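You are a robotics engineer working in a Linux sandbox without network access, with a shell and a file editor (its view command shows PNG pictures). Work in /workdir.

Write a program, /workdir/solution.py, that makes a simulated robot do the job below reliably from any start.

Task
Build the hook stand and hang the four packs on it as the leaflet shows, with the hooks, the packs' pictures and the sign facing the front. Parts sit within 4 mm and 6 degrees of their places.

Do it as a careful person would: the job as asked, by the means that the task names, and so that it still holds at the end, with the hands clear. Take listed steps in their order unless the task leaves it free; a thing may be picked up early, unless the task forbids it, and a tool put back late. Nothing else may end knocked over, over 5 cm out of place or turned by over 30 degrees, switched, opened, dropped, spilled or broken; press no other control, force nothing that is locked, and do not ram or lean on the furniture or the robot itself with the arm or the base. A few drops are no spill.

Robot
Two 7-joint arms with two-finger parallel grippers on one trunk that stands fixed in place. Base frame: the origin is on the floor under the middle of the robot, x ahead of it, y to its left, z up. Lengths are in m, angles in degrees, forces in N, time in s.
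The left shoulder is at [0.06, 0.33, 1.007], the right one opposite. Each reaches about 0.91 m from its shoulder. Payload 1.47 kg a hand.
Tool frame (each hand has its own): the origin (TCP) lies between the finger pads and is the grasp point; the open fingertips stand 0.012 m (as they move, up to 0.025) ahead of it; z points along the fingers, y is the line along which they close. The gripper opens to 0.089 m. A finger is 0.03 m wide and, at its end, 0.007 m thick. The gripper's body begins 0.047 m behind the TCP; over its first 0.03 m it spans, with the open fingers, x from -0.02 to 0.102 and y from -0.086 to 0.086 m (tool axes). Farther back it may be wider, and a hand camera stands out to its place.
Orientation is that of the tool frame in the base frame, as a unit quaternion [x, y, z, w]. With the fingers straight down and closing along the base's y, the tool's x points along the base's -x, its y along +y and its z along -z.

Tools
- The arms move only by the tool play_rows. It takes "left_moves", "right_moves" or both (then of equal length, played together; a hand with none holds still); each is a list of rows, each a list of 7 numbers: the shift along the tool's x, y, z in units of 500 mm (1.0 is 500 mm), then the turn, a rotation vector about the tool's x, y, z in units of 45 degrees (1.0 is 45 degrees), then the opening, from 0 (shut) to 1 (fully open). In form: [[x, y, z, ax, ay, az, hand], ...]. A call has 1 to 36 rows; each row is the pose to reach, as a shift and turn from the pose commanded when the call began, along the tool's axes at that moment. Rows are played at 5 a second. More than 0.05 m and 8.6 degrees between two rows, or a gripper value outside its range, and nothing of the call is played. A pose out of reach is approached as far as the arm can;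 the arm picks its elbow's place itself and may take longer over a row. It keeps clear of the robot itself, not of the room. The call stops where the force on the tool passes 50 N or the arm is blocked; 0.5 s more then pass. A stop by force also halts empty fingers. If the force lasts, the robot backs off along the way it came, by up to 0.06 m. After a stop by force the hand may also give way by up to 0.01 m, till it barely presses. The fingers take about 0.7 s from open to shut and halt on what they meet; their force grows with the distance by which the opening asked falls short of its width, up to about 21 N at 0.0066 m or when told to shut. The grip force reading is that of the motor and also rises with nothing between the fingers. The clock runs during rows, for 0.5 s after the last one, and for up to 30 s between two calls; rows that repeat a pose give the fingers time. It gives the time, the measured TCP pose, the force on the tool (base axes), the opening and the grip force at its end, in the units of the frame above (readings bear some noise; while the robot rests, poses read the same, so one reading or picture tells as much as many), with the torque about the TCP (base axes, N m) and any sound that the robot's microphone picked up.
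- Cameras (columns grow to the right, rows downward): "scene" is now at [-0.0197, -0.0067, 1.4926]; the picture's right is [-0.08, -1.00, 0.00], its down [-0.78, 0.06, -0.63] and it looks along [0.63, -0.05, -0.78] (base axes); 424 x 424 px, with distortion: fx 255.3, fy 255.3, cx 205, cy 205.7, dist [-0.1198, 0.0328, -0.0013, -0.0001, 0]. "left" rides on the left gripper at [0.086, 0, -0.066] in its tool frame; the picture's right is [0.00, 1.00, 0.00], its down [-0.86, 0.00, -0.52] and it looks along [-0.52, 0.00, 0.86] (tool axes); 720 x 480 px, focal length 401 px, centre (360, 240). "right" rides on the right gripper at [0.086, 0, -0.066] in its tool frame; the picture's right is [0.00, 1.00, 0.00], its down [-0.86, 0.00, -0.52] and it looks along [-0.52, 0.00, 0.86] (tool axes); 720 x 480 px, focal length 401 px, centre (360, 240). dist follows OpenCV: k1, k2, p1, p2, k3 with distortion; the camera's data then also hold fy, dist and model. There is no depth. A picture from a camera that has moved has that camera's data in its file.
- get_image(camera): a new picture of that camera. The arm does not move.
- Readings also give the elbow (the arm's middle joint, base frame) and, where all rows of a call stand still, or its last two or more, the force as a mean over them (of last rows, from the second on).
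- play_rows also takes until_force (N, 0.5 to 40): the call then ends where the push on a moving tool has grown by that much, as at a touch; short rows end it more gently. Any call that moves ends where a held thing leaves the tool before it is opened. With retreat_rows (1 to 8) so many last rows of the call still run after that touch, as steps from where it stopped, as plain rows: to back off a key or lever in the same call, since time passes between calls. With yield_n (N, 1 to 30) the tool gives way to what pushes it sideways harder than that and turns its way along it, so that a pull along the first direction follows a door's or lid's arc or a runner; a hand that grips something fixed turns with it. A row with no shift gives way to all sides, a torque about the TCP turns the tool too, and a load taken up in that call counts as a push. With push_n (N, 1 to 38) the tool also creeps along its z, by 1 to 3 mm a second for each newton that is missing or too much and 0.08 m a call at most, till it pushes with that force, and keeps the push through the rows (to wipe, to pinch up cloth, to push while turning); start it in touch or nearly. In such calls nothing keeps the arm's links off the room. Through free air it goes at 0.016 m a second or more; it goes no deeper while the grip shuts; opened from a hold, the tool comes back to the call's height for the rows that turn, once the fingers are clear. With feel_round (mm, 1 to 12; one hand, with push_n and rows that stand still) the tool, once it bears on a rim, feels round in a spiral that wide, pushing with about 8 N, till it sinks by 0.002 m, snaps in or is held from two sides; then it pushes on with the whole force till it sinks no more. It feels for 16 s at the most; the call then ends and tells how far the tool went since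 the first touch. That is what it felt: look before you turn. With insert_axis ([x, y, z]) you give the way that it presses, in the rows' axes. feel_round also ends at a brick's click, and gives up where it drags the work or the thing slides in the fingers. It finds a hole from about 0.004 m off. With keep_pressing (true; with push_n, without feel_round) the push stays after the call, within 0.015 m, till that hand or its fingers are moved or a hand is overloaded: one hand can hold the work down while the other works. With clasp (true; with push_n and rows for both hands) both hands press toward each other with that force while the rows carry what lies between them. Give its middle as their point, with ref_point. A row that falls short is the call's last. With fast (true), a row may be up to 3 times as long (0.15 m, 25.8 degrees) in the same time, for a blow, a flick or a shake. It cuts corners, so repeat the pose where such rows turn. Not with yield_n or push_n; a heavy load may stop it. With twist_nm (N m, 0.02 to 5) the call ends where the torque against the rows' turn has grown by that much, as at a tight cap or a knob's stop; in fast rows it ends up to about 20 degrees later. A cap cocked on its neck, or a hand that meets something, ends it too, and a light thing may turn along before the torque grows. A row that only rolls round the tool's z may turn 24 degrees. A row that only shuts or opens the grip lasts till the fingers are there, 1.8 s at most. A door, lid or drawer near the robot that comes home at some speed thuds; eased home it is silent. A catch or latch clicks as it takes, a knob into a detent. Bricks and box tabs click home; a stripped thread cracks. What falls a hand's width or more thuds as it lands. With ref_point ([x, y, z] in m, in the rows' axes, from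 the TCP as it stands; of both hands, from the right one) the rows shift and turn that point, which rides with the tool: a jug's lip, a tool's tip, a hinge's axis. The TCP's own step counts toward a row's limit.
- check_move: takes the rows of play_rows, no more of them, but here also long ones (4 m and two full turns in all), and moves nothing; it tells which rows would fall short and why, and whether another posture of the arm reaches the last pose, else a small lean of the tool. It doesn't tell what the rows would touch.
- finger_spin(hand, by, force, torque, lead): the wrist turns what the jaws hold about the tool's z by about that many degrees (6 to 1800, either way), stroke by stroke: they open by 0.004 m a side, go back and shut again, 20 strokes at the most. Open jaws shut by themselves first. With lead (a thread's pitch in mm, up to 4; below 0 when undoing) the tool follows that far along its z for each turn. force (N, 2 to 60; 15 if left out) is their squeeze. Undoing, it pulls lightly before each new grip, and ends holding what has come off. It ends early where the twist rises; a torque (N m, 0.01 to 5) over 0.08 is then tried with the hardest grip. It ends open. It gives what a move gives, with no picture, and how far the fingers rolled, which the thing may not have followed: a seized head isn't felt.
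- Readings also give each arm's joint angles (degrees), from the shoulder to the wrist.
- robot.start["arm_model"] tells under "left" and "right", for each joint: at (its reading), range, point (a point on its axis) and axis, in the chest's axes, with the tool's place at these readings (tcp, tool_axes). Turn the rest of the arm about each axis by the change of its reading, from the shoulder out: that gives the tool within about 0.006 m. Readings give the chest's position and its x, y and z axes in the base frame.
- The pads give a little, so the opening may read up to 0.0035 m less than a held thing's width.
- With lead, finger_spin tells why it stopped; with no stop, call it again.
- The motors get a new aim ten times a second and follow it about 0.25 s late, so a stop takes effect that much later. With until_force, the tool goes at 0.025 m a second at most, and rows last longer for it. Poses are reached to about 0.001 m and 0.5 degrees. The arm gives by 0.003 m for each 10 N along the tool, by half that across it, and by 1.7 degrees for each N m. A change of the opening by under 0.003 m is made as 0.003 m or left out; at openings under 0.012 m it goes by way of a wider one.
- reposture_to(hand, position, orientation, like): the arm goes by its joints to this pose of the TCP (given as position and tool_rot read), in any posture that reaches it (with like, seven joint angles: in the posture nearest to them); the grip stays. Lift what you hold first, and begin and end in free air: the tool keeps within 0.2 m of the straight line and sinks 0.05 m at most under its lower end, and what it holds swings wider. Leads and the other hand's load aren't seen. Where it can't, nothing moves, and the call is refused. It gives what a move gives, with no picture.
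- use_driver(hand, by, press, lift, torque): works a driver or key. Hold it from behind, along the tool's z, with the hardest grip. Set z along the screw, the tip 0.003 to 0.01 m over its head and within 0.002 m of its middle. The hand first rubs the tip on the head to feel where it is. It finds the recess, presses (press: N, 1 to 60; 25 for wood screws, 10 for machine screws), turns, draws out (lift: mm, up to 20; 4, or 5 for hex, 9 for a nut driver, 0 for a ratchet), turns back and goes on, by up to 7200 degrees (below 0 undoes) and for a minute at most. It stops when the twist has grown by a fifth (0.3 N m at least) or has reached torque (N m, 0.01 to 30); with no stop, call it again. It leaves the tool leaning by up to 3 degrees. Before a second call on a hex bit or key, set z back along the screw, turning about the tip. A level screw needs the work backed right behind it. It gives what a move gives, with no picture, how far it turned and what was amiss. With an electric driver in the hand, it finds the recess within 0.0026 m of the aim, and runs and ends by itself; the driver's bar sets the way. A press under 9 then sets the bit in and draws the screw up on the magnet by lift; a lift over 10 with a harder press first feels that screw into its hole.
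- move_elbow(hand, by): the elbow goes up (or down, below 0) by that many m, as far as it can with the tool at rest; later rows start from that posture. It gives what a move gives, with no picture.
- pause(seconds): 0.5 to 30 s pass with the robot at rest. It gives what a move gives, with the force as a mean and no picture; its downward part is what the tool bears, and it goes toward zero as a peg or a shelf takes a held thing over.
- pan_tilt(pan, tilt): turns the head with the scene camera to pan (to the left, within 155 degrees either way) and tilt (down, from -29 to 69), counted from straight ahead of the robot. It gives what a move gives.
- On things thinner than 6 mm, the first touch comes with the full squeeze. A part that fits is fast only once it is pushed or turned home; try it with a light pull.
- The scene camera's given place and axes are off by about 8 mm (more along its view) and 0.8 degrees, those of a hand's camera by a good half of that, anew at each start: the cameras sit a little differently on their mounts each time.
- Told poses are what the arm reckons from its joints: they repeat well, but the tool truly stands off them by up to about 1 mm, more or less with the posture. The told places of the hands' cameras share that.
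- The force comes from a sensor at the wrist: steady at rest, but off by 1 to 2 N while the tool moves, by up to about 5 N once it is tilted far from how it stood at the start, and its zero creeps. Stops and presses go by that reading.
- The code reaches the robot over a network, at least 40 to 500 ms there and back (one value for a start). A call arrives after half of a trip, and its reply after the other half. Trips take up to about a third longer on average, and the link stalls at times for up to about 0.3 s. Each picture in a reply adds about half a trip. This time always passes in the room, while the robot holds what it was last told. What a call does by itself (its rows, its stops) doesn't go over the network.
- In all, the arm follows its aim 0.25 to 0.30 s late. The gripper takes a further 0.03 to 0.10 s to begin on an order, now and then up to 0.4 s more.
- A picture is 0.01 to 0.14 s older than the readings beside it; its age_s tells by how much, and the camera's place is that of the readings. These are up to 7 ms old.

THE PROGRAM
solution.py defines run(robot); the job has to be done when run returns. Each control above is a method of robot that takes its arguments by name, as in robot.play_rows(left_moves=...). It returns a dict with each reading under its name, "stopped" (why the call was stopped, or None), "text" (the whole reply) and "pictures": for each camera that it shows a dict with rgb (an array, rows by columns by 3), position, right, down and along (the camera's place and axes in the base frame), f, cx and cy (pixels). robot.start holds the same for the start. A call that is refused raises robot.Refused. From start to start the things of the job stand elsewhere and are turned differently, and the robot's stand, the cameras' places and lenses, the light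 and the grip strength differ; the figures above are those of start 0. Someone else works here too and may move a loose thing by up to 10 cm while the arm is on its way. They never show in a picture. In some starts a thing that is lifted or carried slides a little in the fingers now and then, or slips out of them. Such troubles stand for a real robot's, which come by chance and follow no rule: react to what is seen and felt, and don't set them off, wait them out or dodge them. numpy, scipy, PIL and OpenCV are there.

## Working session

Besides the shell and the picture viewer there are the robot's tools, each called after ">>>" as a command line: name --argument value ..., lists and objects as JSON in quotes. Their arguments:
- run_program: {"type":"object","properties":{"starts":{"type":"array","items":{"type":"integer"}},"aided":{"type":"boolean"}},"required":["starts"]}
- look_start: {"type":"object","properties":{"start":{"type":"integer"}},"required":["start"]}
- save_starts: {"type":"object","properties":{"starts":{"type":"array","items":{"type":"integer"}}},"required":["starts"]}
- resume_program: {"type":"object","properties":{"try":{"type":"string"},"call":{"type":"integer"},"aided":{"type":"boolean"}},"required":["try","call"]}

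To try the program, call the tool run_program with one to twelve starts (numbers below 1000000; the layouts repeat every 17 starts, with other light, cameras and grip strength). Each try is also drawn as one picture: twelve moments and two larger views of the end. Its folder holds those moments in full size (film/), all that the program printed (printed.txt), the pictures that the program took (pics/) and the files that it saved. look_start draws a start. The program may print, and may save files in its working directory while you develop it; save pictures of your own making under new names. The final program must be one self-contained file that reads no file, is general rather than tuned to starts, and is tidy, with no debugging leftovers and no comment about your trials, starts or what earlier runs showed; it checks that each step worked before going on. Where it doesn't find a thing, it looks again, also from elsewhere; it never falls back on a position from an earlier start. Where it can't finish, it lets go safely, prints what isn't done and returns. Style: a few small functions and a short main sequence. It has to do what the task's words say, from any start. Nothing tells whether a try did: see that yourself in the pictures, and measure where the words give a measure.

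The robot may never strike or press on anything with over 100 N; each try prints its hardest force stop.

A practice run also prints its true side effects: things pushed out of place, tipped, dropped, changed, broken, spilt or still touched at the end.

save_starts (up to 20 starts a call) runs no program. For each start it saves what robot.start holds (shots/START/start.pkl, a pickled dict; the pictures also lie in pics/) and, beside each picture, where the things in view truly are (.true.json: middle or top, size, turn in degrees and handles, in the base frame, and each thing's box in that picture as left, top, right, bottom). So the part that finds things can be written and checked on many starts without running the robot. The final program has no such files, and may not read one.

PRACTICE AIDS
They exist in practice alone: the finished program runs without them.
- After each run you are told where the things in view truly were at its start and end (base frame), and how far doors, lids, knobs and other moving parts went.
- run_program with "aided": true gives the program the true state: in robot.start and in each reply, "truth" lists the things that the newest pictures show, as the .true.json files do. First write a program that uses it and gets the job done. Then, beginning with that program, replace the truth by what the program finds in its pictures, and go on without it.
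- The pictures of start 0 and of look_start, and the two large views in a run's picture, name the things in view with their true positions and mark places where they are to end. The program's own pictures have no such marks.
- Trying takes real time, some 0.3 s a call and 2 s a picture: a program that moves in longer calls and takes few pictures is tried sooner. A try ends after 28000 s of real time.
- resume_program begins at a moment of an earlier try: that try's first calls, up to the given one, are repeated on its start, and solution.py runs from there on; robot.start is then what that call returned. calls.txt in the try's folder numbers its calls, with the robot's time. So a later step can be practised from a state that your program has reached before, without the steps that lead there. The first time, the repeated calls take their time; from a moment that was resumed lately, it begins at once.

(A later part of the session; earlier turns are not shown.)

```bash
cd /workdir && cat src/4*.py src/5*.py
```

```text
FOREARM = as_boxes([(-60, 360, -95, 95, -60, 60)])
WRIST = as_boxes([(-55, 55, -55, 55, -300, -190)])
LEVERS = np.array([0.7, 0.6, 0.5, 0.4, 0.3, 0.3, 0.2])
NOTHING = np.zeros((0, 3))
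SPARE = 0.014
TIGHT = 0.0015

Plan = namedtuple('Plan', 'cost arm grasp seat twin')


def gap(boxes, frame, points=NOTHING):
    """How far the boxes, placed at frame, are from the points and the table, up to 5 cm."""
    local = apply(inv(frame), points)
    for axis in (2, 1, 0):
        local = local[(local[:, axis] > boxes[:, axis].min() - 0.05) & (local[:, axis] < boxes[:, axis].max() + 0.05)]
    lowest = (boxes * frame[2, :3, None]).min(2).sum(1).min() + frame[2, 3]
    return min(lowest - TABLE, box_distance(boxes, local).min(initial=0.05))


def hand_fits(tools, width, points=NOTHING):
    """Whether the hand, shut or just open, can come along these tool poses to the last one, and leave it backward."""
    opened, last = hand_boxes(width + SPARE), tools[-1]
    return (last[2, 2] < 0.1 and gap(hand_boxes(width), last) > TIGHT
            and all(gap(opened, tool, points) > TIGHT for tool in (*tools[::-1], last @ shift(z=-STAND_OFF / 2)))
            and gap(opened, last @ shift(z=-STAND_OFF), points) > 0.008)


def limb(arm, joints):
    """The boxes of the wrist and the forearm, so posed, each set with its frame."""
    tool, places, axes = arm.forward(joints)
    along = axes[4] * arm.outward
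    return [(WRIST, tool), (FOREARM, pose(np.c_[along, axes[5], np.cross(along, axes[5])], places[4]))]


def halo(arm, joints):
    """Points round the hand and the arm, so posed, with room to spare."""
    (_, tool), _ = links = limb(arm, joints)
    return np.vstack([apply(frame, box_skin(box + (-0.04, 0.04), 0.025))
                      for boxes, frame in [(hand_boxes(arm.width), tool), *links] for box in boxes])


def can_work(arm, tools, width, points):
    """Whether the hand and the arm fit along these tool poses and reach them in one posture."""
    if not hand_fits(tools, width, points):
        return False
    joints = None
    for tool in (tools[-1] @ shift(z=-STAND_OFF), *tools):
        before, joints = joints, arm.solve(tool)
        if joints is None or (before is not None and abs(joints - before).max() > 0.8):
            return False
        if min(gap(boxes, frame, points) for boxes, frame in limb(arm, joints)) < 0.012:
            return False
    return True


class Bench:
    """The arms and the things, and how an arm gets about among them."""

    def __init__(self, robot):
        self.arms = Arm(robot, 'left'), Arm(robot, 'right')
        self.leaflet, self.base, self.board = Part('leaflet', LEAFLET), Part('base', BASE), Part('board', BOARD)
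        self.bar, self.sign = Part('cross bar', BAR), Part('sign', SIGN)
        self.posts = [Part(f'post {k + 1}', POST) for k in range(2)]
        self.hooks = [Part(f'hook {k + 1}', HOOK) for k in range(4)]
        self.packs = [Part(f'{colour} pack', pack_shape(colour)) for colour in PACKS]
        self.todo = [*self.posts, self.bar, *self.hooks, *self.packs, self.sign]
        self.parts = [self.base, self.board, *self.todo, self.leaflet]
        self.just_located = False

    def other(self, arm):
        return self.arms[arm is self.arms[0]]

    def load(self, arm):
        return [part for part in self.parts if part.holder is arm]

    def stand(self):
        """The base and what it bears."""
        return [part for part in self.parts if self.base in (part, part.support)]

    def nearer(self, point):
        """The free arm that is nearer to the point."""
        return min(self.arms, key=lambda arm: norm(arm.points[0] - point) + 9 * len(self.load(arm)))

    def skins(self, *but):
        """Points on all things but these."""
        return np.vstack([NOTHING] + [apply(part.world, part.shape.skin) for part in self.parts
                                      if part.pose is not None and part not in but])

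    def obstacles(self, arm):
        other = self.other(arm)
        return np.vstack([self.skins(*self.load(arm)), halo(other, other.joints)])

    def room(self, arm, joints, points):
        """How far the arm, so posed, and its load are from the points and the table."""
        (_, tool), _ = links = limb(arm, joints)
        loads = [(part.shape.boxes, tool @ part.pose) for part in self.load(arm)]
        return min(gap(boxes, frame, points) for boxes, frame in [(hand_boxes(arm.width), tool), *links, *loads])

    def is_clear(self, arm, points, margin, start, end):
        """Whether a swing keeps the margin from the points, or is nearer only while it leaves or nears a tight end."""
        length = abs(end - start) @ LEVERS + 1e-6
        first, last = (self.room(arm, joints, points) - 0.003 for joints in (start, end))
        done = 0
        while done < length:
            room = self.room(arm, start + (end - start) * done / length, points)
            if room < min(margin, first + 0.05 * done, last + 0.05 * (length - done)):
                return False
            done += max(room, 0.008)
        return True

    def route(self, arm, joints):
        """Postures that lead to the given one. Ways grow up and back from both ends till two can be joined."""
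        points, random = self.obstacles(arm), np.random.default_rng(0)
        outs, ins = [[arm.joints]], [[joints]]
        for count in range(300):
            margin = np.interp(count, (40, 150), (0.025, 0.012))
            is_clear = partial(self.is_clear, arm, points, margin)
            if is_clear(outs[-1][-1], ins[-1][-1]):
                path = outs[-1] + ins[-1][::-1]
                for k in range(len(path) - 2, 0, -1):
                    if is_clear(path[k - 1], path[k + 1]):
                        del path[k]
                return path[1:]
            for ways in (outs, ins):
                tools = np.array([arm.forward(way[-1])[0] for way in ways])
                toward = random.normal(tools[0, :3, 3] + (-0.05, 0, 0.25), min(0.02 * count, 0.3)) - tools[:, :3, 3]
                k = norm(toward, axis=1).argmin()
                via = arm.solve(shift(*0.05 * toward[k] / norm(toward[k])) @ tools[k], ways[k][-1])
                least = min(0.6 * margin, self.room(arm, ways[k][-1], points) + MM)
                if via is not None and self.room(arm, via, points) > least and is_clear(ways[k][-1], via):
                    ways.append(ways[k] + [via])
        raise Trouble(f'the {arm.side} arm has no clear way')

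    def go(self, arm, goal):
        joints = arm.solve(goal)
        if joints is None:
            raise Trouble(f'the {arm.side} arm does not reach')
        if not arm.is_at(goal):
            for posture in self.route(arm, joints):
                arm.swing(posture)

    def park(self, arm):
        self.go(arm, arm.rest)

    def make_way(self, arm):
        if not self.load(self.other(arm)):
            self.park(self.other(arm))

    def travel(self, arm, goal):
        self.make_way(arm)
        self.go(arm, goal)

    def on_table(self, points, margin=0.03):
        """Which points are within the table, which stands in front of the leaflet."""
        local = apply(inv(self.leaflet.pose), points)
        return (abs(local[..., 0]) < 0.69 - margin) & (abs(local[..., 1] + 0.255) < 0.355 - margin)

    def plan(self, part, seats):
        """The handiest way to carry the part to one of the seats, which are all level alike; None if there is none."""
        start, points = part.world, self.skins(part)
        arms = [part.holder] if part.holder else self.arms
        grasps = [part.grasp._replace(tool=inv(part.pose))] if part.holder else [
            grasp for grasp in part.shape.grasps if (grasp.is_square or not part.support)
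            and hand_fits([start @ grasp.entry], grasp.width)]
        grasps = list(filter(seats[0].admits, grasps))
        if not grasps:
            return None
        tools, entries, _, costs, _ = map(np.array, zip(*grasps))
        goals = list(product(seats, part.shape.twins))
        picks, puts = start @ entries, np.array([seat.at(0) @ twin @ tools for seat, twin in goals])
        hovers = np.array([seat.at(seat.hover) @ twin @ tools for seat, twin in goals])
        costs = costs + [[seat.cost] for seat, _ in goals] - 0.04 * (picks[..., :3, 0] * puts[..., :3, 0]).sum(-1)
        totals = np.array([costs + arm.strain(picks) * (not part.holder)
                           + np.maximum(arm.strain(hovers), arm.strain(puts)) for arm in arms])

        @lru_cache(maxsize=None)
        def can_pick(a, g):
            return part.holder or can_work(arms[a], [part.freed @ entries[g], picks[g]], grasps[g].width, points)

        for _ in range(4000):
            a, s, g = np.unravel_index(totals.argmin(), totals.shape)
            if totals[a, s, g] > HOPELESS:
                break
            if not can_pick(a, g):
                totals[a, :, g] = np.inf
            elif can_work(arms[a], [hovers[s, g], puts[s, g]], grasps[g].width - 0.004, points):
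                return Plan(totals[a, s, g], arms[a], grasps[g], *goals[s])
            totals[a, s, g] = np.inf
        return None

    def inspect(self, arm, point, distance, suits=lambda sight: True):
        """A picture of the point from the handiest line of sight that suits; None if the camera gets to none."""
        self.make_way(arm)
        points, options = self.obstacles(arm), []
        aim = apply(arm.mount, distance * np.array([0, -0.1, 1]))
        for yaw, pitch in product(range(0, 360, 20), (-20, 0, 20, 40)):
            tool = aimed(point, yaw, pitch) @ shift(*-aim)
            if suits((point - (tool @ arm.mount)[:3, 3]) / distance):
                options.append((arm.strain(tool) + 0.002 * apart(tool, arm.tool)[1], tool))
        for _, tool in sorted(options, key=lambda option: option[0]):
            joints = arm.solve(tool)
            if joints is not None and self.room(arm, joints, points) > 0.025:
                self.travel(arm, tool)
                return arm.look(self.parts)
        return None

    def look_about(self, arm, point, distance, steep=0.0):
        """Pictures of the point, each from another side."""
        sights = []
        while view := self.inspect(arm, point, distance, lambda sight: sight[2] < -steep and all(
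                norm(sight - before) > 0.6 for before in sights)):
            sights.append((point - view.camera[:3, 3]) / distance)
            yield view


# ---------------------------------------------------------------- finding the things

SEEN, SURE = 0.45, 0.6
LOOKOUTS = (((0.40, 0.22, 1.12), 10, 0), ((0.50, 0.04, 1.05), 90, 0),
            ((0.64, 0.12, 1.05), 180, -25), ((0.55, 0.25, 1.05), -90, 0))


def look_round(bench, arm, aside=0.0):
    """Pictures from above all things, on the arm's side of the table."""
    views = []
    for (x, y, z), yaw, pitch in LOOKOUTS:
        bench.travel(arm, aimed((x, (y + aside) * arm.outward, z), yaw * arm.outward, pitch))
        views.append(arm.look(bench.parts))
    return views


def find_upright(part, views, together=True):
    """Searches the pictures for a thing that stands on the table, those with most of its colour first."""
    best = 0, None
    for view in sorted(views, key=lambda view: -view.colours[int(part.shape.spots[0, 6])].sum()):
        others = [other for other in views if together and other is not view]
        score = search(part, [*others, view], [shift(z=TABLE)], around((0.62, 0), (0.35, 0.75)))
        best = max(best, (score, part.pose), key=lambda found: found[0])
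        if score > SURE:
            break
    part.pose = best[1]
    return best[0] > SEEN


def sight_pads(arm, views):
    """Finds how the camera sits on the hand from where it sees the pads; gives the slack for later fits."""
    pads, found = Part('pads', PADS, np.eye(4), arm), []
    slack = {pads: FIXED, arm: MOUNTED}
    for offset in product((0, 0.008, -0.008), repeat=3):
        arm.mount = arm.told_mount @ shift(*offset)
        fit(slack, views, FAR)
        unlikely = np.dot(apart(arm.mount, arm.told_mount), (3, 0.1))
        found.append((agreement(pads, views, len(views)) - unlikely, arm.mount))
    arm.mount = best_first(found)[0][1]
    return slack


def survey(bench):
    """Finds all things, and how each camera sits on its hand."""
    views, slack = [], {}
    for arm in bench.arms:
        views += look_round(bench, arm)
        arm.grey = np.median(views[-2].image[:300], axis=(0, 1))
        slack.update(sight_pads(arm, views[-4:]))
    for part in (bench.base, bench.board, bench.sign, bench.bar, *bench.packs):
        if not find_upright(part, views, part is not bench.base):
            views += [view for arm in bench.arms for view in look_round(bench, arm, 0.2)]
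            if not find_upright(part, views[-8:], False):
                raise Lost(f'the {part.name} is not to be seen')
        slack[part] = ON_TABLE
        fit(slack, views, FAR if part is bench.base else NEAR)
    fit({**slack, **dict.fromkeys(views, SWAYING)}, views, MEDIUM)
    for part in (bench.sign, *bench.packs):
        best_fit(part, views, UNMOVED, [part.pose, part.pose @ turn('z', 180)])
    stock = [shift(x, 0.06, 0.012) for x in (0.045, -0.045)] \
        + [shift(x, -0.015, 0.05) @ SAG for x in (0.072, 0.024, -0.024, -0.072)]
    for part, place in zip(bench.posts + bench.hooks, stock):
        part.pose, part.support = place, bench.board


def find_leaflet(bench, arm):
    for y in (-0.1, 0.1, -0.3):
        bench.travel(arm, aimed((0.52, y, 1.08), 5, 40))
        view = arm.look(bench.parts)
        if search(bench.leaflet, [view], [shift(z=TABLE) @ turn('z', -90)], around((0.95, y), (0.25, 0.4)), 12) > 0.5:
            return view
        bench.leaflet.pose = None
    raise Lost('the leaflet is not to be seen')


def read_leaflet(bench):
    """The packs from left to right, as the leaflet's view from above shows them."""
    arm, leaflet = bench.arms[1], bench.leaflet
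    first = find_leaflet(bench, arm)
    marks = MM * np.array([[on_leaflet(152.5 + 0.3 * seat + right, up)
                            for right, up in product(range(-7, 8), range(-92, -81))] for seat in SEATS])
    for distance in (0.3, 0.38):
        aim = apply(arm.mount, np.array([0, 0, distance]))
        bench.travel(arm, aimed(apply(leaflet.pose, marks.mean((0, 1))), 5, 35) @ shift(*-aim))
        view = arm.look(bench.parts)
        fit({leaflet: ON_TABLE}, [first, view], (12, 8, 5, 3))
        rows, columns, _ = view.lookup(apply(view.carrier(leaflet) @ leaflet.pose, marks))
        shares = np.array([view.colours[int(pack.shape.spots[0, 6]), rows, columns].mean(1) for pack in bench.packs])
        order = max(permutations(range(4)), key=lambda order: shares[order, range(4)].sum())
        if (shares[order, range(4)] > 0.05).sum() >= 3:
            return [bench.packs[k] for k in order]
    raise Trouble('the leaflet cannot be read')


def refit(part, views):
    """Brings the pose of a part at rest up to date; tells whether the pictures show it there.

    A larger correction has to be borne out by a good share of its edges.
    """
    before = part.pose
    tight, loose = (SEATED, SEATED) if part.support else (UNMOVED, FALLEN if part.holder else ON_TABLE)
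    best = 0, before
    for slack, radii, share, enough in (tight, NEAR, 0, SEEN), (loose, NEAR, 0.12, SURE), (loose, FAR, 0.12, SURE):
        if views and best[0] < 0.8:
            part.pose = before
            fit({part: slack}, views, radii)
            if (score := agreement(part, views, share)) > max(enough, best[0] + 0.1):
                best = score, part.pose
    part.pose = best[1]
    return best[0] > 0


def slips(part, directions):
    """Poses of a held part: as it was gripped, slid on between the pads in one of the directions, or turned."""
    slides = [shift(*way * direction @ part.holder.tool[:3, :3] * (1, 0, 1))
              for way, direction in product(np.arange(0, 0.03, 0.002), directions)]
    turns = [nudge(np.radians([0, 0, 0, 0, angle, 0]), about) for angle in (2, -2, 4, -4, 7, -7, 10, -10, 14, -14)
             for about in (pivot(part), apply(part.pose, part.shape.middle))]
    return [inv(part.grasp.tool), *(slides + turns) @ part.pose]


def track(part, views, directions):
    """Brings the pose of a held part up to date, taking a slip only on good evidence; tells whether it is seen."""
    before = part.pose
    share = 0.8 * sum(len(view.model_edges(part, view.parts)[0]) for view in views) / len(part.shape.edges)
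    best = best_fit(part, views, GRIPPED if views[0].arm is part.holder else SLID, [before]), part.pose
    if best[0] < 0.85:
        best = max(best, (best_fit(part, views, SLID, [before], share), part.pose), key=itemgetter(0))
    while best[0] < 0.85 and (score := best_fit(part, views, SLID, slips(part, directions), share)) > best[0] + 0.1:
        best = score, part.pose
    part.pose = best[1] if best[0] > SEEN else before
    return best[0] > SEEN


def close_views(bench, part):
    """Two near pictures of the part, from different sides."""
    views = islice(bench.look_about(bench.nearer(part.middle), part.middle, 0.15 + 0.6 * part.shape.size), 2)
    return [aligned(view, [other for other in others(part, view) if not other.holder and other.support is not part])
            for view in views]


def check_perch(bench, hook, views):
    """Sees whether the hook has landed on a rib, with more pictures unless the given ones rule it out."""
    seated = hook.pose
    in_doubt = agreement(hook, views) < best_fit(hook, views, SEATED, seated @ PERCHES) + 0.05
    hook.pose = seated
    if in_doubt:
        best_fit(hook, views + close_views(bench, hook), SEATED, [seated, *seated @ PERCHES])


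def look_closely(bench, part, starts):
    """How well near pictures show the part at one of the poses, or lying about there."""
    views = close_views(bench, part)
    if not views:
        return 0
    near, rests = part.middle, part.shape.rests
    found = [(best_fit(part, views, FALLEN if len(rests) > 1 else ON_TABLE, starts, 0.5), part.pose)]
    if found[0][0] < 0.8 and near[2] < TABLE + 0.12:
        found.append((search(part, views[::-1], rests, around(near, 0.03 + part.shape.size / 2)), part.pose))
    score, part.pose = max(found, key=itemgetter(0))
    for borne in bench.parts:
        if borne.support is part and score > SEEN:
            refit(borne, views)
    return score


def wide_views(bench, near):
    """Pictures of the table round a place, each thrice over, and then of all of it."""
    arm = bench.nearer(near)
    for view in islice(bench.look_about(arm, np.array([*near[:2], TABLE]), 0.42, 0.8), 2):
        yield from [view] * 3
    for arm, aside in product((arm, bench.other(arm)), (0, 0.2)):
        yield from look_round(bench, arm, aside)


def locate(bench, part):
    """Finds the part again: about where it was or just below, else nearby, else anywhere on the table."""
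    def untried(places):
        return bench.on_table(places, 0) & (sum(around(place, 0.05)(places) for place in tried[-3:]) == 0)

    before, support, near, tried = part.world, part.support, part.middle, []
    height = apply(before, part.shape.skin)[:, 2].min() - TABLE
    starts = [shift(z=-fall) @ before for fall in np.arange(0, np.clip(height, MM, 0.08), 0.003)]
    if support:
        starts += between(before @ inv(part.freed) @ before, part.freed, 0.003)
    if support and part.shape is HOOK:
        starts += list(before @ PERCHES)
    for arm in bench.arms:
        if not bench.load(arm):
            arm.grip(OPEN)
    part.settle(before)
    best = look_closely(bench, part, starts), part.pose
    views = islice(wide_views(bench, near), 2 if best[0] > SEEN else None)
    while best[0] < SURE and (view := next(views, None)):
        if search(part, [view], part.shape.rests, untried) > 0.35:
            tried.append(apply(part.pose, part.shape.spots[0, :3]))
            if (score := look_closely(bench, part, [part.pose])) > best[0] + 0.05:
                best = score, part.pose
    part.pose = best[1]
    if best[0] < SEEN:
        part.settle(before, support)
        raise Lost(f'the {part.name} is not to be seen')
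```

```bash
cd /workdir && cat src/6*.py src/7*.py
```

```text
# ---------------------------------------------------------------- taking and putting

class Seat:
    """Where a part goes. where() gives the pose in which to let go of it, from its supports as last seen.

    out: the way till it is free of them. raised: how much higher it travels along that way.
    press: how far to push it down beyond. engaged: how near it has to be before it is let go. All these in mm.
    sag: how it settles then. leeway: how shallow or slanted a grasp will do.
    """

    def __init__(self, where, out, supports=(), hover=25, raised=0, press=2, engaged=4, sag=np.eye(4), cost=0,
                 leeway=np.inf):
        self.where, self.supports, self.sag, self.cost, self.leeway = where, supports, sag, cost, leeway
        self.axis, self.raised, self.pressed = np.array(out) / norm(out), shift(z=raised * MM), shift(z=-press * MM)
        self.depth, self.hover, self.engaged = norm(out) * MM, (norm(out) + hover) * MM, engaged * MM

    def at(self, out):
        return self.raised @ self.where() @ shift(*self.axis * out)

    def admits(self, grasp):
        tool = self.at(0) @ grasp.tool
        return grasp.cost + 3 * lean(tool) < self.leeway and hand_fits([tool], grasp.width - 0.004)

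    def holds(self, part, within):
        return not part.holder and np.less(part.misfit(self.where() @ self.sag), (within, 2000 * within)).all()


def on_table(where, cost=0):
    return Seat(lambda: where, (0, 0, 15), press=1.5, cost=cost)


def has_hold(arm, grasp):
    return -0.002 < arm.width - grasp.width < 0.003


def reach_for(bench, arm, part, grasp):
    """Shuts the fingers on the part, after a look at whether it is still there."""
    arm.grip(grasp.width + SPARE)
    bench.travel(arm, part.world @ grasp.entry @ shift(z=-STAND_OFF))
    if not refit(part, [arm.look(bench.parts)]):
        raise Trouble(f'the {part.name} is not where it was')
    if part.shape is HOOK and part.support:
        part.pose = part.pose @ inv(SAG)  # Gripped as it leans, it would bind on its rail.
    arm.slide(part.world @ grasp.entry @ shift(z=0.01 - STAND_OFF))
    if arm.slide(part.world @ grasp.entry, until_force=5):
        arm.grip(grasp.width - part.shape.squeeze)
    if not has_hold(arm, grasp):
        arm.grip(grasp.width + SPARE)
        arm.back_off()
        raise Trouble(f'the fingers did not get hold of the {part.name}')


def take(bench, arm, part, grasp):
    reach_for(bench, arm, part, grasp)
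    if part.holder:
        let_go(part.holder, part)
    before, support, gripped = part.world, part.support, arm.aim
    lift, off = part.freed @ inv(before), inv(arm.tool) @ before @ grasp.entry
    part.pose = shift(off[0, 3], 0, off[2, 3]) @ turn('y', np.degrees(rotvec(off)[1])) @ inv(grasp.tool)
    part.holder, part.grasp, part.support = arm, grasp, None
    arm.slide(lift @ gripped, until_force=10)
    check_hold(part)
    if support and part.shape is HOOK and arm.weigh() > 1.3:
        arm.slide(gripped, until_force=6)
        let_go(arm, part)
        part.settle(before, support)
        raise Trouble(f'the {part.name} sticks on its rail')


def check_hold(part):
    if not has_hold(part.holder, part.grasp):
        raise Trouble(f'the {part.name} has slipped out of the fingers')


def confirm(bench, view):
    """Objects if the picture should show the stand plainly and does not, unless closer looks have just found it."""
    hits = [hit for part in bench.stand() for hit in edge_hits(part, view)]
    if not bench.just_located and len(hits) > 80 and np.mean(hits) < 0.4:
        raise Trouble('the stand is not where it was')


def side_view(bench, part, seat):
    """A picture of the held part and the stand by the other hand's camera, in a list; empty if there is none."""
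    arm, closing = bench.other(part.holder), part.holder.tool[:3, 1]
    view = None if arm.is_at(arm.rest) else arm.look(bench.parts)
    for distance in (0.34, 0.42, 0.5):
        view = view or bench.inspect(arm, apply(seat.at(seat.depth), part.shape.middle), distance,
                                     lambda sight: abs(sight @ closing) > 0.5)
    return [aligned(view, bench.stand())] if view else []


def watch(bench, part, seat, pushed=False):
    """Sees where the seat is and how the part sits in the fingers, where a push may also have shifted it."""
    own = [part.holder.look(bench.parts)]
    check_hold(part)
    for support in seat.supports:
        refit(support, own)
    side = side_view(bench, part, seat) if part.shape.is_long and seat.supports else []
    for view in own + side if seat.supports and not pushed else ():
        confirm(bench, view)
    return track(part, side + own * (part.shape is POST) or own, [DOWN] + [seat.where()[:3, :3] @ seat.axis] * pushed)


def let_go(arm, part):
    part.settle(part.world)
    arm.grip(arm.width + 0.011)
    arm.back_off()


def insert(bench, part, seat, twin):
    """Lines the part up by sight and eases it home; where it catches, it is drawn back and tried a little aside."""
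    def tool(where, aside=(0, 0)):
        return where @ shift(*aside) @ twin @ inv(part.pose)

    arm = part.holder
    for aside in 0.8 * MM * np.array([(0, 0), (0, 0), (0, 1), (0, -1), (1, 0), (-1, 0)]):
        for out in (0.004, 0.002):
            if not watch(bench, part, seat):
                raise Trouble(f'the {part.name} has slid too far in the fingers')
            arm.slide(tool(seat.at(seat.depth + out), aside), until_force=8)
        home = tool(seat.at(0), aside)
        play({arm: between(arm.aim, home, 0.003) + between(home, tool(seat.pressed @ seat.where(), aside), 0.003)},
             until_force=5)
        watch(bench, part, seat, pushed=True)
        if part.misfit(seat.where())[0] < seat.engaged:
            return
        arm.slide(tool(seat.at(seat.depth + 0.01)), until_force=10)
    raise Trouble(f'the {part.name} does not go home')


def carry(bench, part, plan):
    """Takes the part, unless it is held already, puts it on the plan's seat and sees where it came to rest."""
    _, arm, grasp, seat, twin = plan
    if not part.holder:
        for post in (post for post in bench.posts if post in seat.supports):
            refit(post, list(islice(bench.look_about(arm, apply(post.world, np.array([0, 0, 0.19])), 0.17), 2)))
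        take(bench, arm, part, grasp)
    bench.travel(arm, seat.at(seat.hover) @ twin @ inv(part.pose))
    if seat.supports:
        try:
            insert(bench, part, seat, twin)
        except Trouble:
            if has_hold(arm, grasp):
                arm.slide(seat.at(seat.hover) @ twin @ inv(part.pose), until_force=10)
            raise
    else:
        if not part.shape.is_long:
            watch(bench, part, seat)
        arm.slide(seat.pressed @ seat.where() @ twin @ inv(part.pose), step=0.003, until_force=4)
        check_hold(part)
    let_go(arm, part)
    part.settle(seat.where() @ seat.sag @ twin, bench.base if seat.supports else None)
    views = [arm.look(bench.parts)]
    if (part.shape is HOOK and not seat.supports) or not refit(part, views):
        locate(bench, part)
    elif part.shape is HOOK:
        check_perch(bench, part, views)


def free_places(bench, part, rest, keep_out):
    """Poses in which the part can rest clear of all else on the table, and how clear."""
    points = np.vstack([bench.skins(part, bench.leaflet), *keep_out])[:, :2]
    taken = cKDTree(np.unique(np.round(points / 0.008), axis=0) * 0.008)
    middle = bench.leaflet.pose[:2, 3] - apply(rest, part.shape.middle)[:2]
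    places = np.array([shift(*middle + spot) @ turn('z', yaw) @ rest for yaw in range(0, 360, 30)
                       for spot in product(np.arange(-0.58, -0.19, 0.025), np.arange(-0.64, 0.65, 0.04))])
    skin = part.shape.skin[::1 + len(part.shape.skin) // 100]
    skins = skin @ places[:, :3, :3].transpose(0, 2, 1) + places[:, None, :3, 3]
    clear = taken.query(skins[..., :2])[0].min(1) * bench.on_table(skins).all(1)
    return places[clear > 0.04], clear[clear > 0.04]


def onward_costs(bench, part, seat, grasps):
    """By rest, arm and grasp: the cost of getting the part to its seat, setting it down on the way where need be."""
    def direct(arm, grasp):
        ways = [ends @ twin @ grasp.tool for twin in part.shape.twins if seat.admits(grasp)]
        return min((arm.strain(way[1]) for way in ways if can_work(arm, way, grasp.width - 0.004, points)),
                   default=np.inf)

    points, ends = bench.skins(part), np.array([seat.at(seat.hover), seat.at(0)])
    held = np.array([[direct(arm, grasp) for grasp in grasps] for arm in bench.arms])
    usable = np.array([[grasp.cost + lean(rest @ grasp.tool) if hand_fits([rest @ grasp.tool], grasp.width) else np.inf
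                        for grasp in grasps] for rest in part.shape.stops])
    for _ in part.shape.rests:
        lying = (usable + held.min(0)).min(1, keepdims=True)
        held = np.minimum(held, 1 + (usable + lying).min(0))
    return usable[:, None] + held


def relay(bench, part, seat, keep_out=()):
    """A plan to set the part down on the table, so turned that it is easiest to take on to its seat."""
    grasps = [grasp for grasp in part.shape.grasps if grasp.is_square]
    stops = zip(part.shape.stops, onward_costs(bench, part, seat, grasps))
    best = np.inf, None
    for rest, onward in sorted(stops, key=lambda stop: stop[1].min()):
        places, clear = free_places(bench, part, rest, keep_out)
        if 2 * onward.min() < best[0] and len(places):
            handiest = np.argwhere(onward < onward.min() + 1.5)
            costs = np.min([onward[a, g] + bench.arms[a].strain(places @ grasps[g].tool) for a, g in handiest], 0)
            costs += onward.min() + norm(places[:, :3, 3] - part.middle, axis=1) + 8 * np.maximum(0.09 - clear, 0)
            plan = bench.plan(part, [on_table(places[k], costs[k] - costs.min()) for k in np.argsort(costs)[:500]])
            if plan and plan.cost + costs.min() < best[0]:
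                best = plan.cost + costs.min(), plan
    if not best[1]:
        raise Trouble(f'no grasp takes the {part.name} toward its place')
    return best[1]


def meeting(bench, part):
    """A plan to hold the part out in the air, and the grasp by which the other hand can take it there."""
    options = []
    for height, yaw, tilt in product((0.95, 1.05), range(0, 360, 45), (0, 45, -45)):
        where = shift(0.45, 0, height) @ turn('z', yaw) @ turn('x', tilt)
        if plan := bench.plan(part, [on_table(where)]):
            taker = bench.other(plan.arm)
            points = np.vstack([bench.skins(part), halo(plan.arm, plan.arm.solve(where @ plan.grasp.tool))])
            options += [(plan.cost + lean(grasp.tool) + taker.strain(where @ grasp.tool), plan, taker, grasp, points)
                        for grasp in part.shape.grasps if not grasp.cost]
    for _, plan, taker, grasp, points in sorted(options, key=itemgetter(0)):
        tool = plan.seat.where() @ grasp.tool
        if can_work(taker, [shift(z=0.05) @ tool, tool], grasp.width, points):
            return plan, grasp
    raise Trouble(f'the hands find no way to pass the {part.name} between them')


def hand_over(bench, part):
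    """Lifts a part however it lies, and passes it to the other hand for a proper grasp."""
    plan, grasp = meeting(bench, part)
    if not part.holder:
        take(bench, plan.arm, part, plan.grasp)
    bench.travel(plan.arm, plan.seat.where() @ inv(part.pose))
    take(bench, bench.other(plan.arm), part, grasp)


def recover(bench, part):
    """Takes stock after a trouble: the part may have been dropped, and it or the base may have been moved."""
    arm = part.holder
    if arm and not has_hold(arm, part.grasp):
        part.settle(part.world)
        arm.back_off()
    elif arm:
        bench.park(bench.other(arm))
        bench.park(arm)
    for thing in dict.fromkeys((part.support or bench.base, part)):
        if not thing.holder:
            locate(bench, thing)


def persist(bench, part, attempt):
    """Repeats attempt(count) till it tells of success."""
    troubled = False
    for count in range(12):
        try:
            if troubled:
                recover(bench, part)
            bench.just_located = troubled
            if attempt(count):
                return
            troubled = False
        except Trouble as trouble:
            print(f'Trying again: {trouble}.')
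            troubled = True
    raise Trouble(f'the {part.name} could not be put in its place')


def place(bench, part, seat):
    """Gets the part to its seat; the more often it is seen there, the more of a misfit is put down to the cameras."""
    limits = chain((3, 3.5, 4, 5), repeat(6))

    def attempt(count):
        if not part.holder and part.misfit(seat.at(0))[0] < 0.035:
            part.settle(part.world, bench.base)
            if seat.holds(part, next(limits) * MM):
                return True
        if part is bench.sign and part.world[2, 2] < 0.5:
            hand_over(bench, part)
        direct = not (part.holder and count % 3 == 2) and bench.plan(part, [seat])
        carry(bench, part, direct or relay(bench, part, seat))
        return False

    persist(bench, part, attempt)


# ---------------------------------------------------------------- bringing the base within reach

def heading(direction):
    return turn('z', np.degrees(np.arctan2(direction[1], direction[0])))


def towed(start, x, goal):
    """The base's poses while its socket at x is drawn straight to the goal and its other end trails."""
    socket, tail = np.array([x, 0.03, 0]), np.array([-x, 0, 0])
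    way = [start]
    for point in np.linspace(apply(start, socket), (*goal[:2], TABLE), 9)[1:]:
        way.append(shift(*point) @ heading(point - apply(way[-1], tail)) @ heading(socket - tail).T @ shift(*-socket))
    return way


def outer_reaches(bench):
    """For the stand's outer posts, hooks and packs: each arm's cost of fetching it, and the choice of tool poses."""
    reaches = []
    for part, x, y, z, handover in ((bench.posts[0], 135, 30, 60, 3), (bench.hooks[0], 99, 30, 220, 3),
                                    (bench.packs[0], 99, -55, 90, 0.7)):
        fetches = [(arm, handover * (arm is not bench.nearer(part.middle))) for arm in bench.arms]
        tools = [grasp.tool for grasp in part.shape.grasps
                 if not grasp.cost and not (part.shape.hangs and grasp.tool[1, 2] < -0.1)]
        reaches += [(fetches, shift(side * x * MM, y * MM, z * MM) @ tools) for side in (1, -1)]
    return reaches


def remoteness(reaches, where):
    """How hard it is to build on the base there, or a little farther off."""
    return sum(min(cost + arm.strain(shift(x=0.02) @ where @ tools).min() for arm, cost in fetches) ** 2
               for fetches, tools in reaches)


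def tow_grasp(bench, x, way, points):
    options = [(arm.strain(way[0] @ grasp.tool) + arm.strain(way[-1] @ grasp.tool), arm, grasp)
               for arm, grasp in product(bench.arms, BASE.grasps)
               if grasp.tool[0, 3] * x > 0 and grasp.tool[2, 2] < -0.6 and not grasp.cost]
    for _, arm, grasp in sorted(options, key=itemgetter(0))[:12]:
        if all(can_work(arm, way[::step] @ grasp.tool, grasp.width, points) for step in (2, -2)):
            return arm, grasp
    return None


def tow_plans(start):
    """Ways to walk the base to other places by one socket after the other; each leg is a socket's x and a way."""
    for back, aside, yaw, x in product(np.arange(0, 0.26, 0.03), np.arange(-0.12, 0.13, 0.04),
                                       (0, 20, -20, 40, -40), (0.135, -0.135)):
        goal = shift(-back, aside) @ start @ turn('z', yaw)
        first, second = apply(goal, np.array([(x, 0.03, 0), (-x, 0.03, 0)]))
        halfway = (first + apply(start, np.array([x, 0.03, 0]))) / 2
        for targets in ([first], [first, second], [halfway, second, first]):
            legs = []
            for socket, target in zip((x, -x, x), targets):
                legs.append((socket, towed(legs[-1][1][-1] if legs else start, socket, target)))
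            yield legs


def in_the_way(part, legs, margin):
    points = apply(part.pose, part.shape.skin[::5]) * (1, 1, 0) + (0, 0, TABLE)
    gaps = [box_distance(BASE.boxes[:1], apply(inv(where), points)).min() for _, way in legs for where in way[::2]]
    return min(gaps) < min(0.02, gaps[0] - 0.003) or gaps[-1] < margin


def plan_towing(bench):
    """The legs that bring the base within reach with least ado, and the things to be set aside for them."""
    reaches = outer_reaches(bench)
    best = remoteness(reaches, bench.base.pose) - 0.3, [], []
    plans = [(remoteness(reaches, legs[-1][1][-1]) + sum(0.15 + apart(way[0], way[-1])[0] for _, way in legs), legs)
             for legs in (tow_plans(bench.base.pose) if best[0] > 0.2 else ())]
    for cost, legs in sorted(plans, key=itemgetter(0)):
        if cost >= best[0]:
            break
        if bench.on_table(apply(legs[-1][1][-1], BASE.skin)).all() and not in_the_way(bench.board, legs, 0.03):
            things = [part for part in (bench.sign, bench.bar, *bench.packs) if in_the_way(part, legs, 0.04)]
            points = bench.skins(bench.base, *things)
            if cost + 0.4 * len(things) < best[0] and all(tow_grasp(bench, *leg, points) for leg in legs):
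                best = cost + 0.4 * len(things), legs, things
    return best[1:]


def tow(bench, x, goal):
    base = bench.base
    hold = tow_grasp(bench, x, towed(base.pose, x, goal), bench.skins(base))
    if not hold:
        raise Trouble('no hand gets at the socket')
    arm, grasp = hold
    reach_for(bench, arm, base, grasp)
    held = inv(base.pose) @ arm.aim
    way = towed(base.pose, x, goal) @ held
    play({arm: [tool for a, b in zip(way, way[1:]) for tool in between(a, b, 0.01)][:36]}, until_force=25)
    reached = arm.tool @ inv(held)
    base.pose = shift(*reached[:2, 3], TABLE) @ heading(reached[:3, 0])
    let_go(arm, base)
    locate(bench, base)


def set_aside(bench, part, legs):
    swept = [apply(where, BASE.skin) for _, way in legs for where in way[::2]]

    def attempt(_):
        if part.holder or in_the_way(part, legs, 0.03):
            carry(bench, part, relay(bench, part, on_table(legs[-1][1][-1] @ shift(0, 0.03, 0.2)), swept))
        return not in_the_way(part, legs, 0.03)

    persist(bench, part, attempt)


def bring_base(bench):
    """Draws the base nearer if the arms could not build on it where it is."""
    def attempt(count):
        legs, things = plan_towing(bench)
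        for part in things:
            set_aside(bench, part, legs)
        for x, way in legs:
            tow(bench, x, apply(way[-1], np.array([x, 0.03, 0])))
        return not legs or count > 2

    persist(bench, bench.base, attempt)


# ---------------------------------------------------------------- the job

# Posts and sleeves are drawn forward (mm) as they sink: with no play left behind them, the packs tip them less.
def in_socket(bench, x, drawn=0.7):
    return Seat(lambda: bench.base.pose @ shift(x, 0.03 - drawn * MM, 0.008), (0, drawn, 42), [bench.base], engaged=25)


def on_pins(bench, height, drawn):
    def where():
        a, b = sorted((apply(post.pose, np.array([0, 0, 0.2])) for post in bench.posts), key=itemgetter(0))
        return bench.base.pose @ shift(*(a + b)[:2] / 2, height * MM) @ heading(b - a) @ shift(y=-drawn * MM)
    return Seat(where, (0, drawn, 210 - height), bench.posts, hover=35, sag=shift(y=(drawn - 0.7) * MM))


def on_bar(bench, x):
    def where():
        bar = max(bench.bar.pose @ BAR.twins, key=lambda bar: bar[0, 0])
        return bench.base.pose @ shift(*apply(bar, np.array([x, 0, 21]) * MM)) @ heading(bar[:3, 0])
    return Seat(where, (0, 0, 20), [bench.base, bench.bar], sag=SAG, leeway=1.45)


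def on_hook(bench, hook):
    def where():
        x, _, z = apply(hook.pose, ROD.mean(0) * MM)
        return bench.base.pose @ shift(x, -0.007, z - 0.088)
    return Seat(where, (0, -33, 1.3), [bench.base, hook], raised=3.5, press=-1)


def build(bench, parts, seats):
    """One step of the leaflet: each part to its seat, the handiest first."""
    todo = dict(zip(parts, seats))
    while todo:
        plans = {part: bench.plan(part, [seat]) for part, seat in todo.items()}
        part = min(plans, key=lambda part: plans[part].cost if plans[part] else np.inf)
        place(bench, part, todo.pop(part))
        bench.todo.remove(part)


def set_down(bench, part):
    """Lowers a held part onto a free place, however it sits in the fingers, and lets go."""
    arm = part.holder
    rest = max(part.shape.rests, key=lambda rest: rest[2, :3] @ part.world[2, :3])
    places, clear = free_places(bench, part, rest, ())
    tools = shift(z=0.06) @ places @ inv(part.pose)
    bench.travel(arm, tools[np.argmin(arm.strain(tools) - 20 * np.minimum(clear, 0.12))])
    arm.slide(shift(z=-0.08) @ arm.aim, step=0.003, until_force=4)
    let_go(arm, part)


def stand_clear(bench):
    """Sets down whatever is still held and takes the hands away."""
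    steps = [partial(set_down, bench, part) for part in bench.parts if part.holder]
    for step in steps + [partial(bench.park, arm) for arm in bench.arms]:
        try:
            step()
        except Trouble as trouble:
            print(f'The hands may not be clear: {trouble}.')


def run(robot):
    bench = Bench(robot)
    try:
        survey(bench)
        packs = read_leaflet(bench)
        bring_base(bench)
        build(bench, bench.posts, [in_socket(bench, x) for x in (0.135, -0.135)])
        build(bench, [bench.bar], [on_pins(bench, 168, drawn=2.2)])
        build(bench, bench.hooks, [on_bar(bench, x) for x in SEATS])
        build(bench, packs, [on_hook(bench, hook) for hook in bench.hooks])
        build(bench, [bench.sign], [on_pins(bench, 190, drawn=0.3)])
    except (Trouble, Lost, robot.Refused) as trouble:
        print(f'Stopped: {trouble}. Not done: {", ".join(part.name for part in bench.todo)}.')
    stand_clear(bench)
```

```bash
cd /workdir && cat dev/wrap.py dev/inject.py; cat dev/inj.sh dev/seg.sh dev/res.sh dev/off.py; cat tmp/inject.txt; ls; ls -d */031* 031* 2>/dev/null
```

```text
# ======== dev logging
import pickle, time, traceback
np.set_printoptions(suppress=True, linewidth=200, precision=1)
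T0 = time.time(); LIMIT = [2100]; TRUTH = []; NCALL = [0]; B = []
_N = dict(base='stand base', board='parts board', cross='cross bar', sign='offer sign', red='hair tie pack', green='dental floss pack', yellow='plaster pack', purple='lip balm pack', leaflet='leaflet', post='stand post', hook='display hook')
def terr(p):
    c = [t for t in TRUTH if t['name'] == _N.get(p.name.split()[0])]
    if not c or p.pose is None: return ''
    t = min(c, key=lambda t: norm(p.middle - t['centre'])); W = p.world; n = 360 / len(p.shape.twins)
    return 'err %s yaw %.1f tilt %.1f/%s' % ((p.middle - t['centre']) * 1000, (np.degrees(np.arctan2(W[1, 0], W[0, 0])) - t['yaw'] + n / 2) % n - n / 2, np.degrees(np.arccos(min(W[2, 2], 1))), t['tilt'])
def six(T): return '%s%s' % (T[:3, 3] * 1000, np.degrees(rotvec(T)))
def overlay(v, parts, s=2):
    im = cv2.resize(np.uint8(v.image)[..., ::-1], None, fx=s, fy=s, interpolation=cv2.INTER_CUBIC)
    for p in parts:
        if p.pose is None: continue
        for u in v.pixels(v.model_edges(p, v.parts)[0]): cv2.circle(im, tuple(int(round(a)) for a in (u + .5) * s - .5), 1, (0, 255, 0), -1)
    return im[::-1, ::-1]
class Spy:
    def __init__(s, robot): s.r = robot; s.start = dict(robot.start); s.start['pictures'] = dict(s.start.get('pictures') or {}); [s.start['pictures'].update(robot.get_image(camera=c)['pictures']) for c in ('left', 'right') if c not in s.start['pictures']]; s.Refused = robot.Refused; s.pending = None
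    def flush(s):
        if s.pending:
            v, n = s.pending; s.pending = None
            cv2.imwrite(f'ov{n:03d}.jpg', overlay(v, v.parts))
    def __getattr__(s, name):
        def call(**kw):
            s.flush()
            if time.time() - T0 > LIMIT[0]: raise TimeoutError
            try: r = getattr(s.r, name)(**kw)
            except s.Refused as e: print('  REFUSED', name, e); raise
            NCALL[0] += 1
            if name == 'get_image': TRUTH[:] = r.get('truth', []); s.picture = r
            if name in ('play_rows', 'reposture_to'):
                side = kw.get('hand') or ('left' if 'left_moves' in kw else 'right')
                opt = {k: v for k, v in kw.items() if k in ('until_force', 'push_n', 'feel_round', 'yield_n')}
                if r['stopped'] or opt or r.get('sound') or r.get('sounds'):
                    print(f'  #{NCALL[0]} {name} {side} {opt} f', np.array(r[side + '_wrist_force']), 'w %.1f' % (r[side + '_grip_width'] * 1000), 'T', np.array(r[side + '_ft_torque']) * 100, (r['stopped'] or '')[:90], {k: v for k, v in r.items() if k not in s.start and k != 'truth' and 'allow' not in k and 'stopped' not in k} or '')
            return r
        return call
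_look = Arm.look
def look(self, parts):
    v = _look(self, parts); v.n = NCALL[0]; self.robot.pending = v, v.n
    pickle.dump(dict(side=self.side, picture=self.robot.picture['pictures'][self.side], truth=list(TRUTH), width=self.width, mount=self.mount, told_mount=self.told_mount, grey=getattr(self, 'grey', None),
                     parts=[(p.name, p.pose, p.holder and p.holder.side, p.support and p.support.name) for p in parts]), open(f'v{v.n:03d}.pkl', 'wb'))
    return v
Arm.look = look
_init = Bench.__init__
def init(self, robot): _init(self, robot); B.append(self)
Bench.__init__ = init
_reach = reach_for
def reach_for(bench, arm, part, g):
    T = part.world @ g.entry
    print(f'#{NCALL[0]} PLAN', part.name, arm.side, 'w %.0f' % (g.width * 1000), 'at', g.tool[:3, 3] * 1000, 'tilt %.0f' % np.degrees(np.arcsin(T[2, 0])), 'cam', g.tool[:3, 0], 'cost %.1f' % g.cost, 'cpu %.0f' % time.process_time())
    return _reach(bench, arm, part, g)
_refit = refit
def refit(p, views, *a, **k):
    o = p.world; ok = _refit(p, views, *a, **k)
    if not views: print('  NOVIEW', p.name); return ok
    print(f'  v{views[-1].n} fit', p.name + '*' * bool(p.holder), 'moved', six(inv(o) @ p.world), 'agree %.2f' % agreement(p, views), terr(p), '' if ok else 'UNSEEN')
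    return ok
_track = track
def track(p, views, d):
    o = p.world; ok = _track(p, views, d)
    print(f'  v{views[-1].n} track', p.name + '*' * (views[0].arm is not p.holder), 'moved', six(inv(o) @ p.world), 'agree %.2f' % agreement(p, views), terr(p), '' if ok else 'UNSEEN', six(views[0].mount) if views[0].arm is not p.holder else '')
    return ok
_side_view = side_view
def side_view(*a):
    r = _side_view(*a)
    if not r: print('  NOSIDE')
    return r
_locate = locate
def locate(b, p):
    o = p.world; print(f'#{NCALL[0]} LOCATE', p.name); _locate(b, p); print(f'  #{NCALL[0]} located, moved', six(inv(o) @ p.world), terr(p))
_best_fit = best_fit
def best_fit(p, views, slack, starts, share=0):
    r = _best_fit(p, views, slack, starts, share)
    if share and NCALL[0] > 32: print(f'  v{views[-1].n} best', p.name, len(views), '%.2f' % r, p.middle * 1000, terr(p), 'cpu %.0f' % time.process_time())
    return r
_plan_towing = plan_towing
def plan_towing(b):
    legs, things = _plan_towing(b)
    print('TOW %.2f' % remoteness(outer_reaches(b), b.base.pose), [(x, *np.rint(way[-1][:2, 3] * 1000).tolist(), round(np.degrees(np.arctan2(way[-1][1, 0], way[-1][0, 0])))) for x, way in legs], [p.name for p in things])
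    return legs, things
_misfit = Part.misfit
def misfit(self, where):
    r = _misfit(self, where)
    if r[0] < .035: print('  misfit', self.name, '%.1f %.1fdeg' % (r[0] * 1000, r[1]), (inv(where) @ self.world)[:3, 3] * 1000)
    return r
Part.misfit = misfit
def report(robot):
    robot.pan_tilt(pan=0, tilt=45); T = robot.get_image(camera='scene').get('truth')
    if not T: return
    get = lambda n: [t for t in T if t['name'] == n]
    b = get('stand base')[0]; posts = get('stand post'); Bp = shift(*b['centre'][:2], TABLE) @ turn('z', b['yaw'])
    if len(posts) == 2:
        d = np.subtract(posts[0]['centre'], posts[1]['centre']); d *= np.sign(d @ Bp[:3, 0])
        if abs(norm(d) - .27) < .005: Bp = shift(*b['centre'][:2], TABLE) @ heading(d)
    want = [('stand post', (x, 30, 109), 90) for x in (-135, 135)] + [('cross bar', (0, 30, 181), 180)] + [('display hook', (x, -.5, 180.5), 360) for x in SEATS] + [(_N[c], (x, -8, 136), 360) for c, x in zip(('red', 'green', 'yellow', 'purple'), SEATS)] + [('offer sign', (0, 30, 219), 360)]
    out = []; good = True
    for n, w, m in want:
        if not get(n): out.append(n + ' ?'); good = False; continue
        t = min(get(n), key=lambda t: norm(apply(inv(Bp), np.array(t['centre'])) * 1000 - w)); e = apply(inv(Bp), np.array(t['centre'])) * 1000 - w; y = (t['yaw'] - b['yaw'] + m / 2) % m - m / 2
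        good &= norm(e) < 4 and np.hypot(y, t['tilt']) < 6
        out.append('%s %.0f,%.0f,%.0f/%.0f/%d' % (n.split()[-1], *e + 0., y, t['tilt']))
    print('RESULT', 'OK' if good else 'BAD', ' '.join(out).replace('-0', '0'))
def restore(bench, run, n):
    import glob
    A = {a.side: a for a in bench.arms}; P = {p.name: p for p in bench.parts}
    for f in sorted(glob.glob(f'/workdir/runs/{run}*/v*.pkl')):
        if int(f[-7:-4]) > n: break
        D = pickle.load(open(f, 'rb')); a = A[D['side']]; a.mount, a.told_mount, a.grey = D['mount'], D['told_mount'], D['grey']
    for name, T, h, s in D['parts']:
        P[name].pose, P[name].holder, P[name].support = T, A.get(h), P.get(s)
    for a in bench.arms:
        a.opening = a.width
        for p in bench.load(a):
            p.grasp = min(p.shape.grasps, key=lambda g: norm(g.tool @ p.pose - np.eye(4))); a.opening = max(0, p.grasp.width - p.shape.squeeze)
    NCALL[0] = n + 1
_run = run
def run(robot):
    spy = Spy(robot); t = time.time()
    try: _run(spy)
    except Exception: print(traceback.format_exc())
    spy.flush(); report(robot)
    print('END calls', NCALL[0], 'real %.0f cpu %.0f' % (time.time() - t, time.process_time())); print(' ' * 3000)


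# ======== drop injection
DROPPED = set(); RNG = np.random.default_rng(int(time.time())); KINDS = open('/workdir/tmp/inject.txt').read().split()
def go(self, arm, goal):
    joints = arm.solve(goal)
    if joints is None: raise Trouble(f'the {arm.side} arm does not reach')
    if arm.is_at(goal): return
    way = self.route(arm, joints)
    for p in self.load(arm):
        if p.name not in DROPPED and any(k.replace('_', ' ') in p.name for k in KINDS):
            DROPPED.add(p.name); Q = [arm.joints] + way; L = np.cumsum([0] + [abs(b - a) @ LEVERS for a, b in zip(Q, Q[1:])]); u = RNG.random(); s = u * L[-1]
            for q, l in zip(way, L[1:]):
                if l < s: arm.swing(q)
            arm.swing(np.array([np.interp(s, L, c) for c in np.array(Q).T]))
            o = arm.opening; arm.grip(arm.width + .005); arm.robot.pause(seconds=1); arm.grip(o)
            print('DROP', p.name, '%.2f' % u, p.middle * 1000)
            raise Trouble('injected drop')
    for q in way: arm.swing(q)
Bench.go = go
_place = place
def place(b, p, seat):
    if any(s in FAILED for s in seat.supports): return
    try: _place(b, p, seat); print('PLACED', p.name)
    except Trouble as t:
        print('FAILED', p.name, t); FAILED.append(p)
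        if p.holder or p.shape in (POST, BAR): raise
FAILED = []; LIMIT[0] = 3000
cd /workdir; for d in runs/$1*; do echo "== $d"; grep -E '^DROP|^PLACED|^FAILED|Trying|^Stopped|^END|Error|^RESULT' $d/printed.txt | grep -v 'injected' | sed 's/Trying again: /  T /; s/  */ /g' | cut -c1-${2:-75} | uniq -c | sed 's/^ *1 //; s/^ *//' ; done
# seg.sh run 'from-regex' n [width]
cd /workdir; echo "== $1 $2"; grep -v '^ *$' runs/$1/printed.txt | sed -n "/$2/,\$p" | sed '/LOCATE base/,/located/d' | sed 's/play_rows //; s/until_force/uf/; s/  */ /g; s/cpu [0-9]*//; s/\[ /[/g' | head -$3 | cut -c1-${4:-130}
cd /workdir; for d in runs/$1*; do echo "== $d"; grep -h 'rying\|RESULT\|^END\|Trouble\|Error\|REFUSED\|not done\|Not done' $d/printed.txt | grep -v raise | cut -c1-250; done
import pickle,sys,time,re,glob
sys.path.insert(0,'/workdir')
import solution as S
from solution import *
class R: pass
def rundir(run): return f'/workdir/runs/{run[:-1]}' if run[-1]=='/' else sorted(glob.glob(f'/workdir/runs/{run}*'))[0]
def state(run,n):
    d=rundir(run); i=int(re.search(r'start(\d+)',d).group(1))
    r=R(); r.start=pickle.load(open(f'/workdir/shots/{i%17}/start.pkl','rb')); b=Bench(r)
    return b,view(b,run,n)
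def view(b,run,n,poses=True):
    d=rundir(run)
    D=pickle.load(open(f'{d}/v{n:03d}.pkl','rb')); A={a.side:a for a in b.arms}; P={p.name:p for p in b.parts}
    a=A[D['side']]; a.width,a.mount,a.told_mount,a.grey=D['width'],D['mount'],D['told_mount'],D['grey']
    if poses:
        for name,T,h,s in D['parts']: P[name].pose,P[name].holder,P[name].support=T,A.get(h),P.get(s)
    v=View(a,D['picture'],b.parts); a.tool=a.aim=v.tool; v.n=n; S.TRUTH[:]=D['truth']; q=a.solve(a.tool)
    if q is not None: a.joints=q
    return v
def hits(v,p,box,s=3):
    im=cv2.resize(np.uint8(v.image)[...,::-1],None,fx=s,fy=s,interpolation=cv2.INTER_CUBIC); P,Nn=v.model_edges(p,v.parts)
    ok=abs(v.edge_offsets(P,Nn,2.5))<np.maximum(1.3,.5*MM*v.focal/P[:,2]); U=v.pixels(P)
    for u,o in zip(U,ok): cv2.circle(im,tuple(int(round(a)) for a in (u+.5)*s-.5),2,(0,255,0) if o else (0,0,255),-1)
    c=(U.min(0)+U.max(0))/2*s
    return cv2.getRectSubPix(im,box,tuple(c))[::-1,::-1]
post_1 bar hook pack sign
dev
pics
runs
shots
solution.py
src
start0
tmp
runs/031_start1
runs/031_start11
runs/031_start13
runs/031_start2
runs/031_start6
runs/031_start9
```

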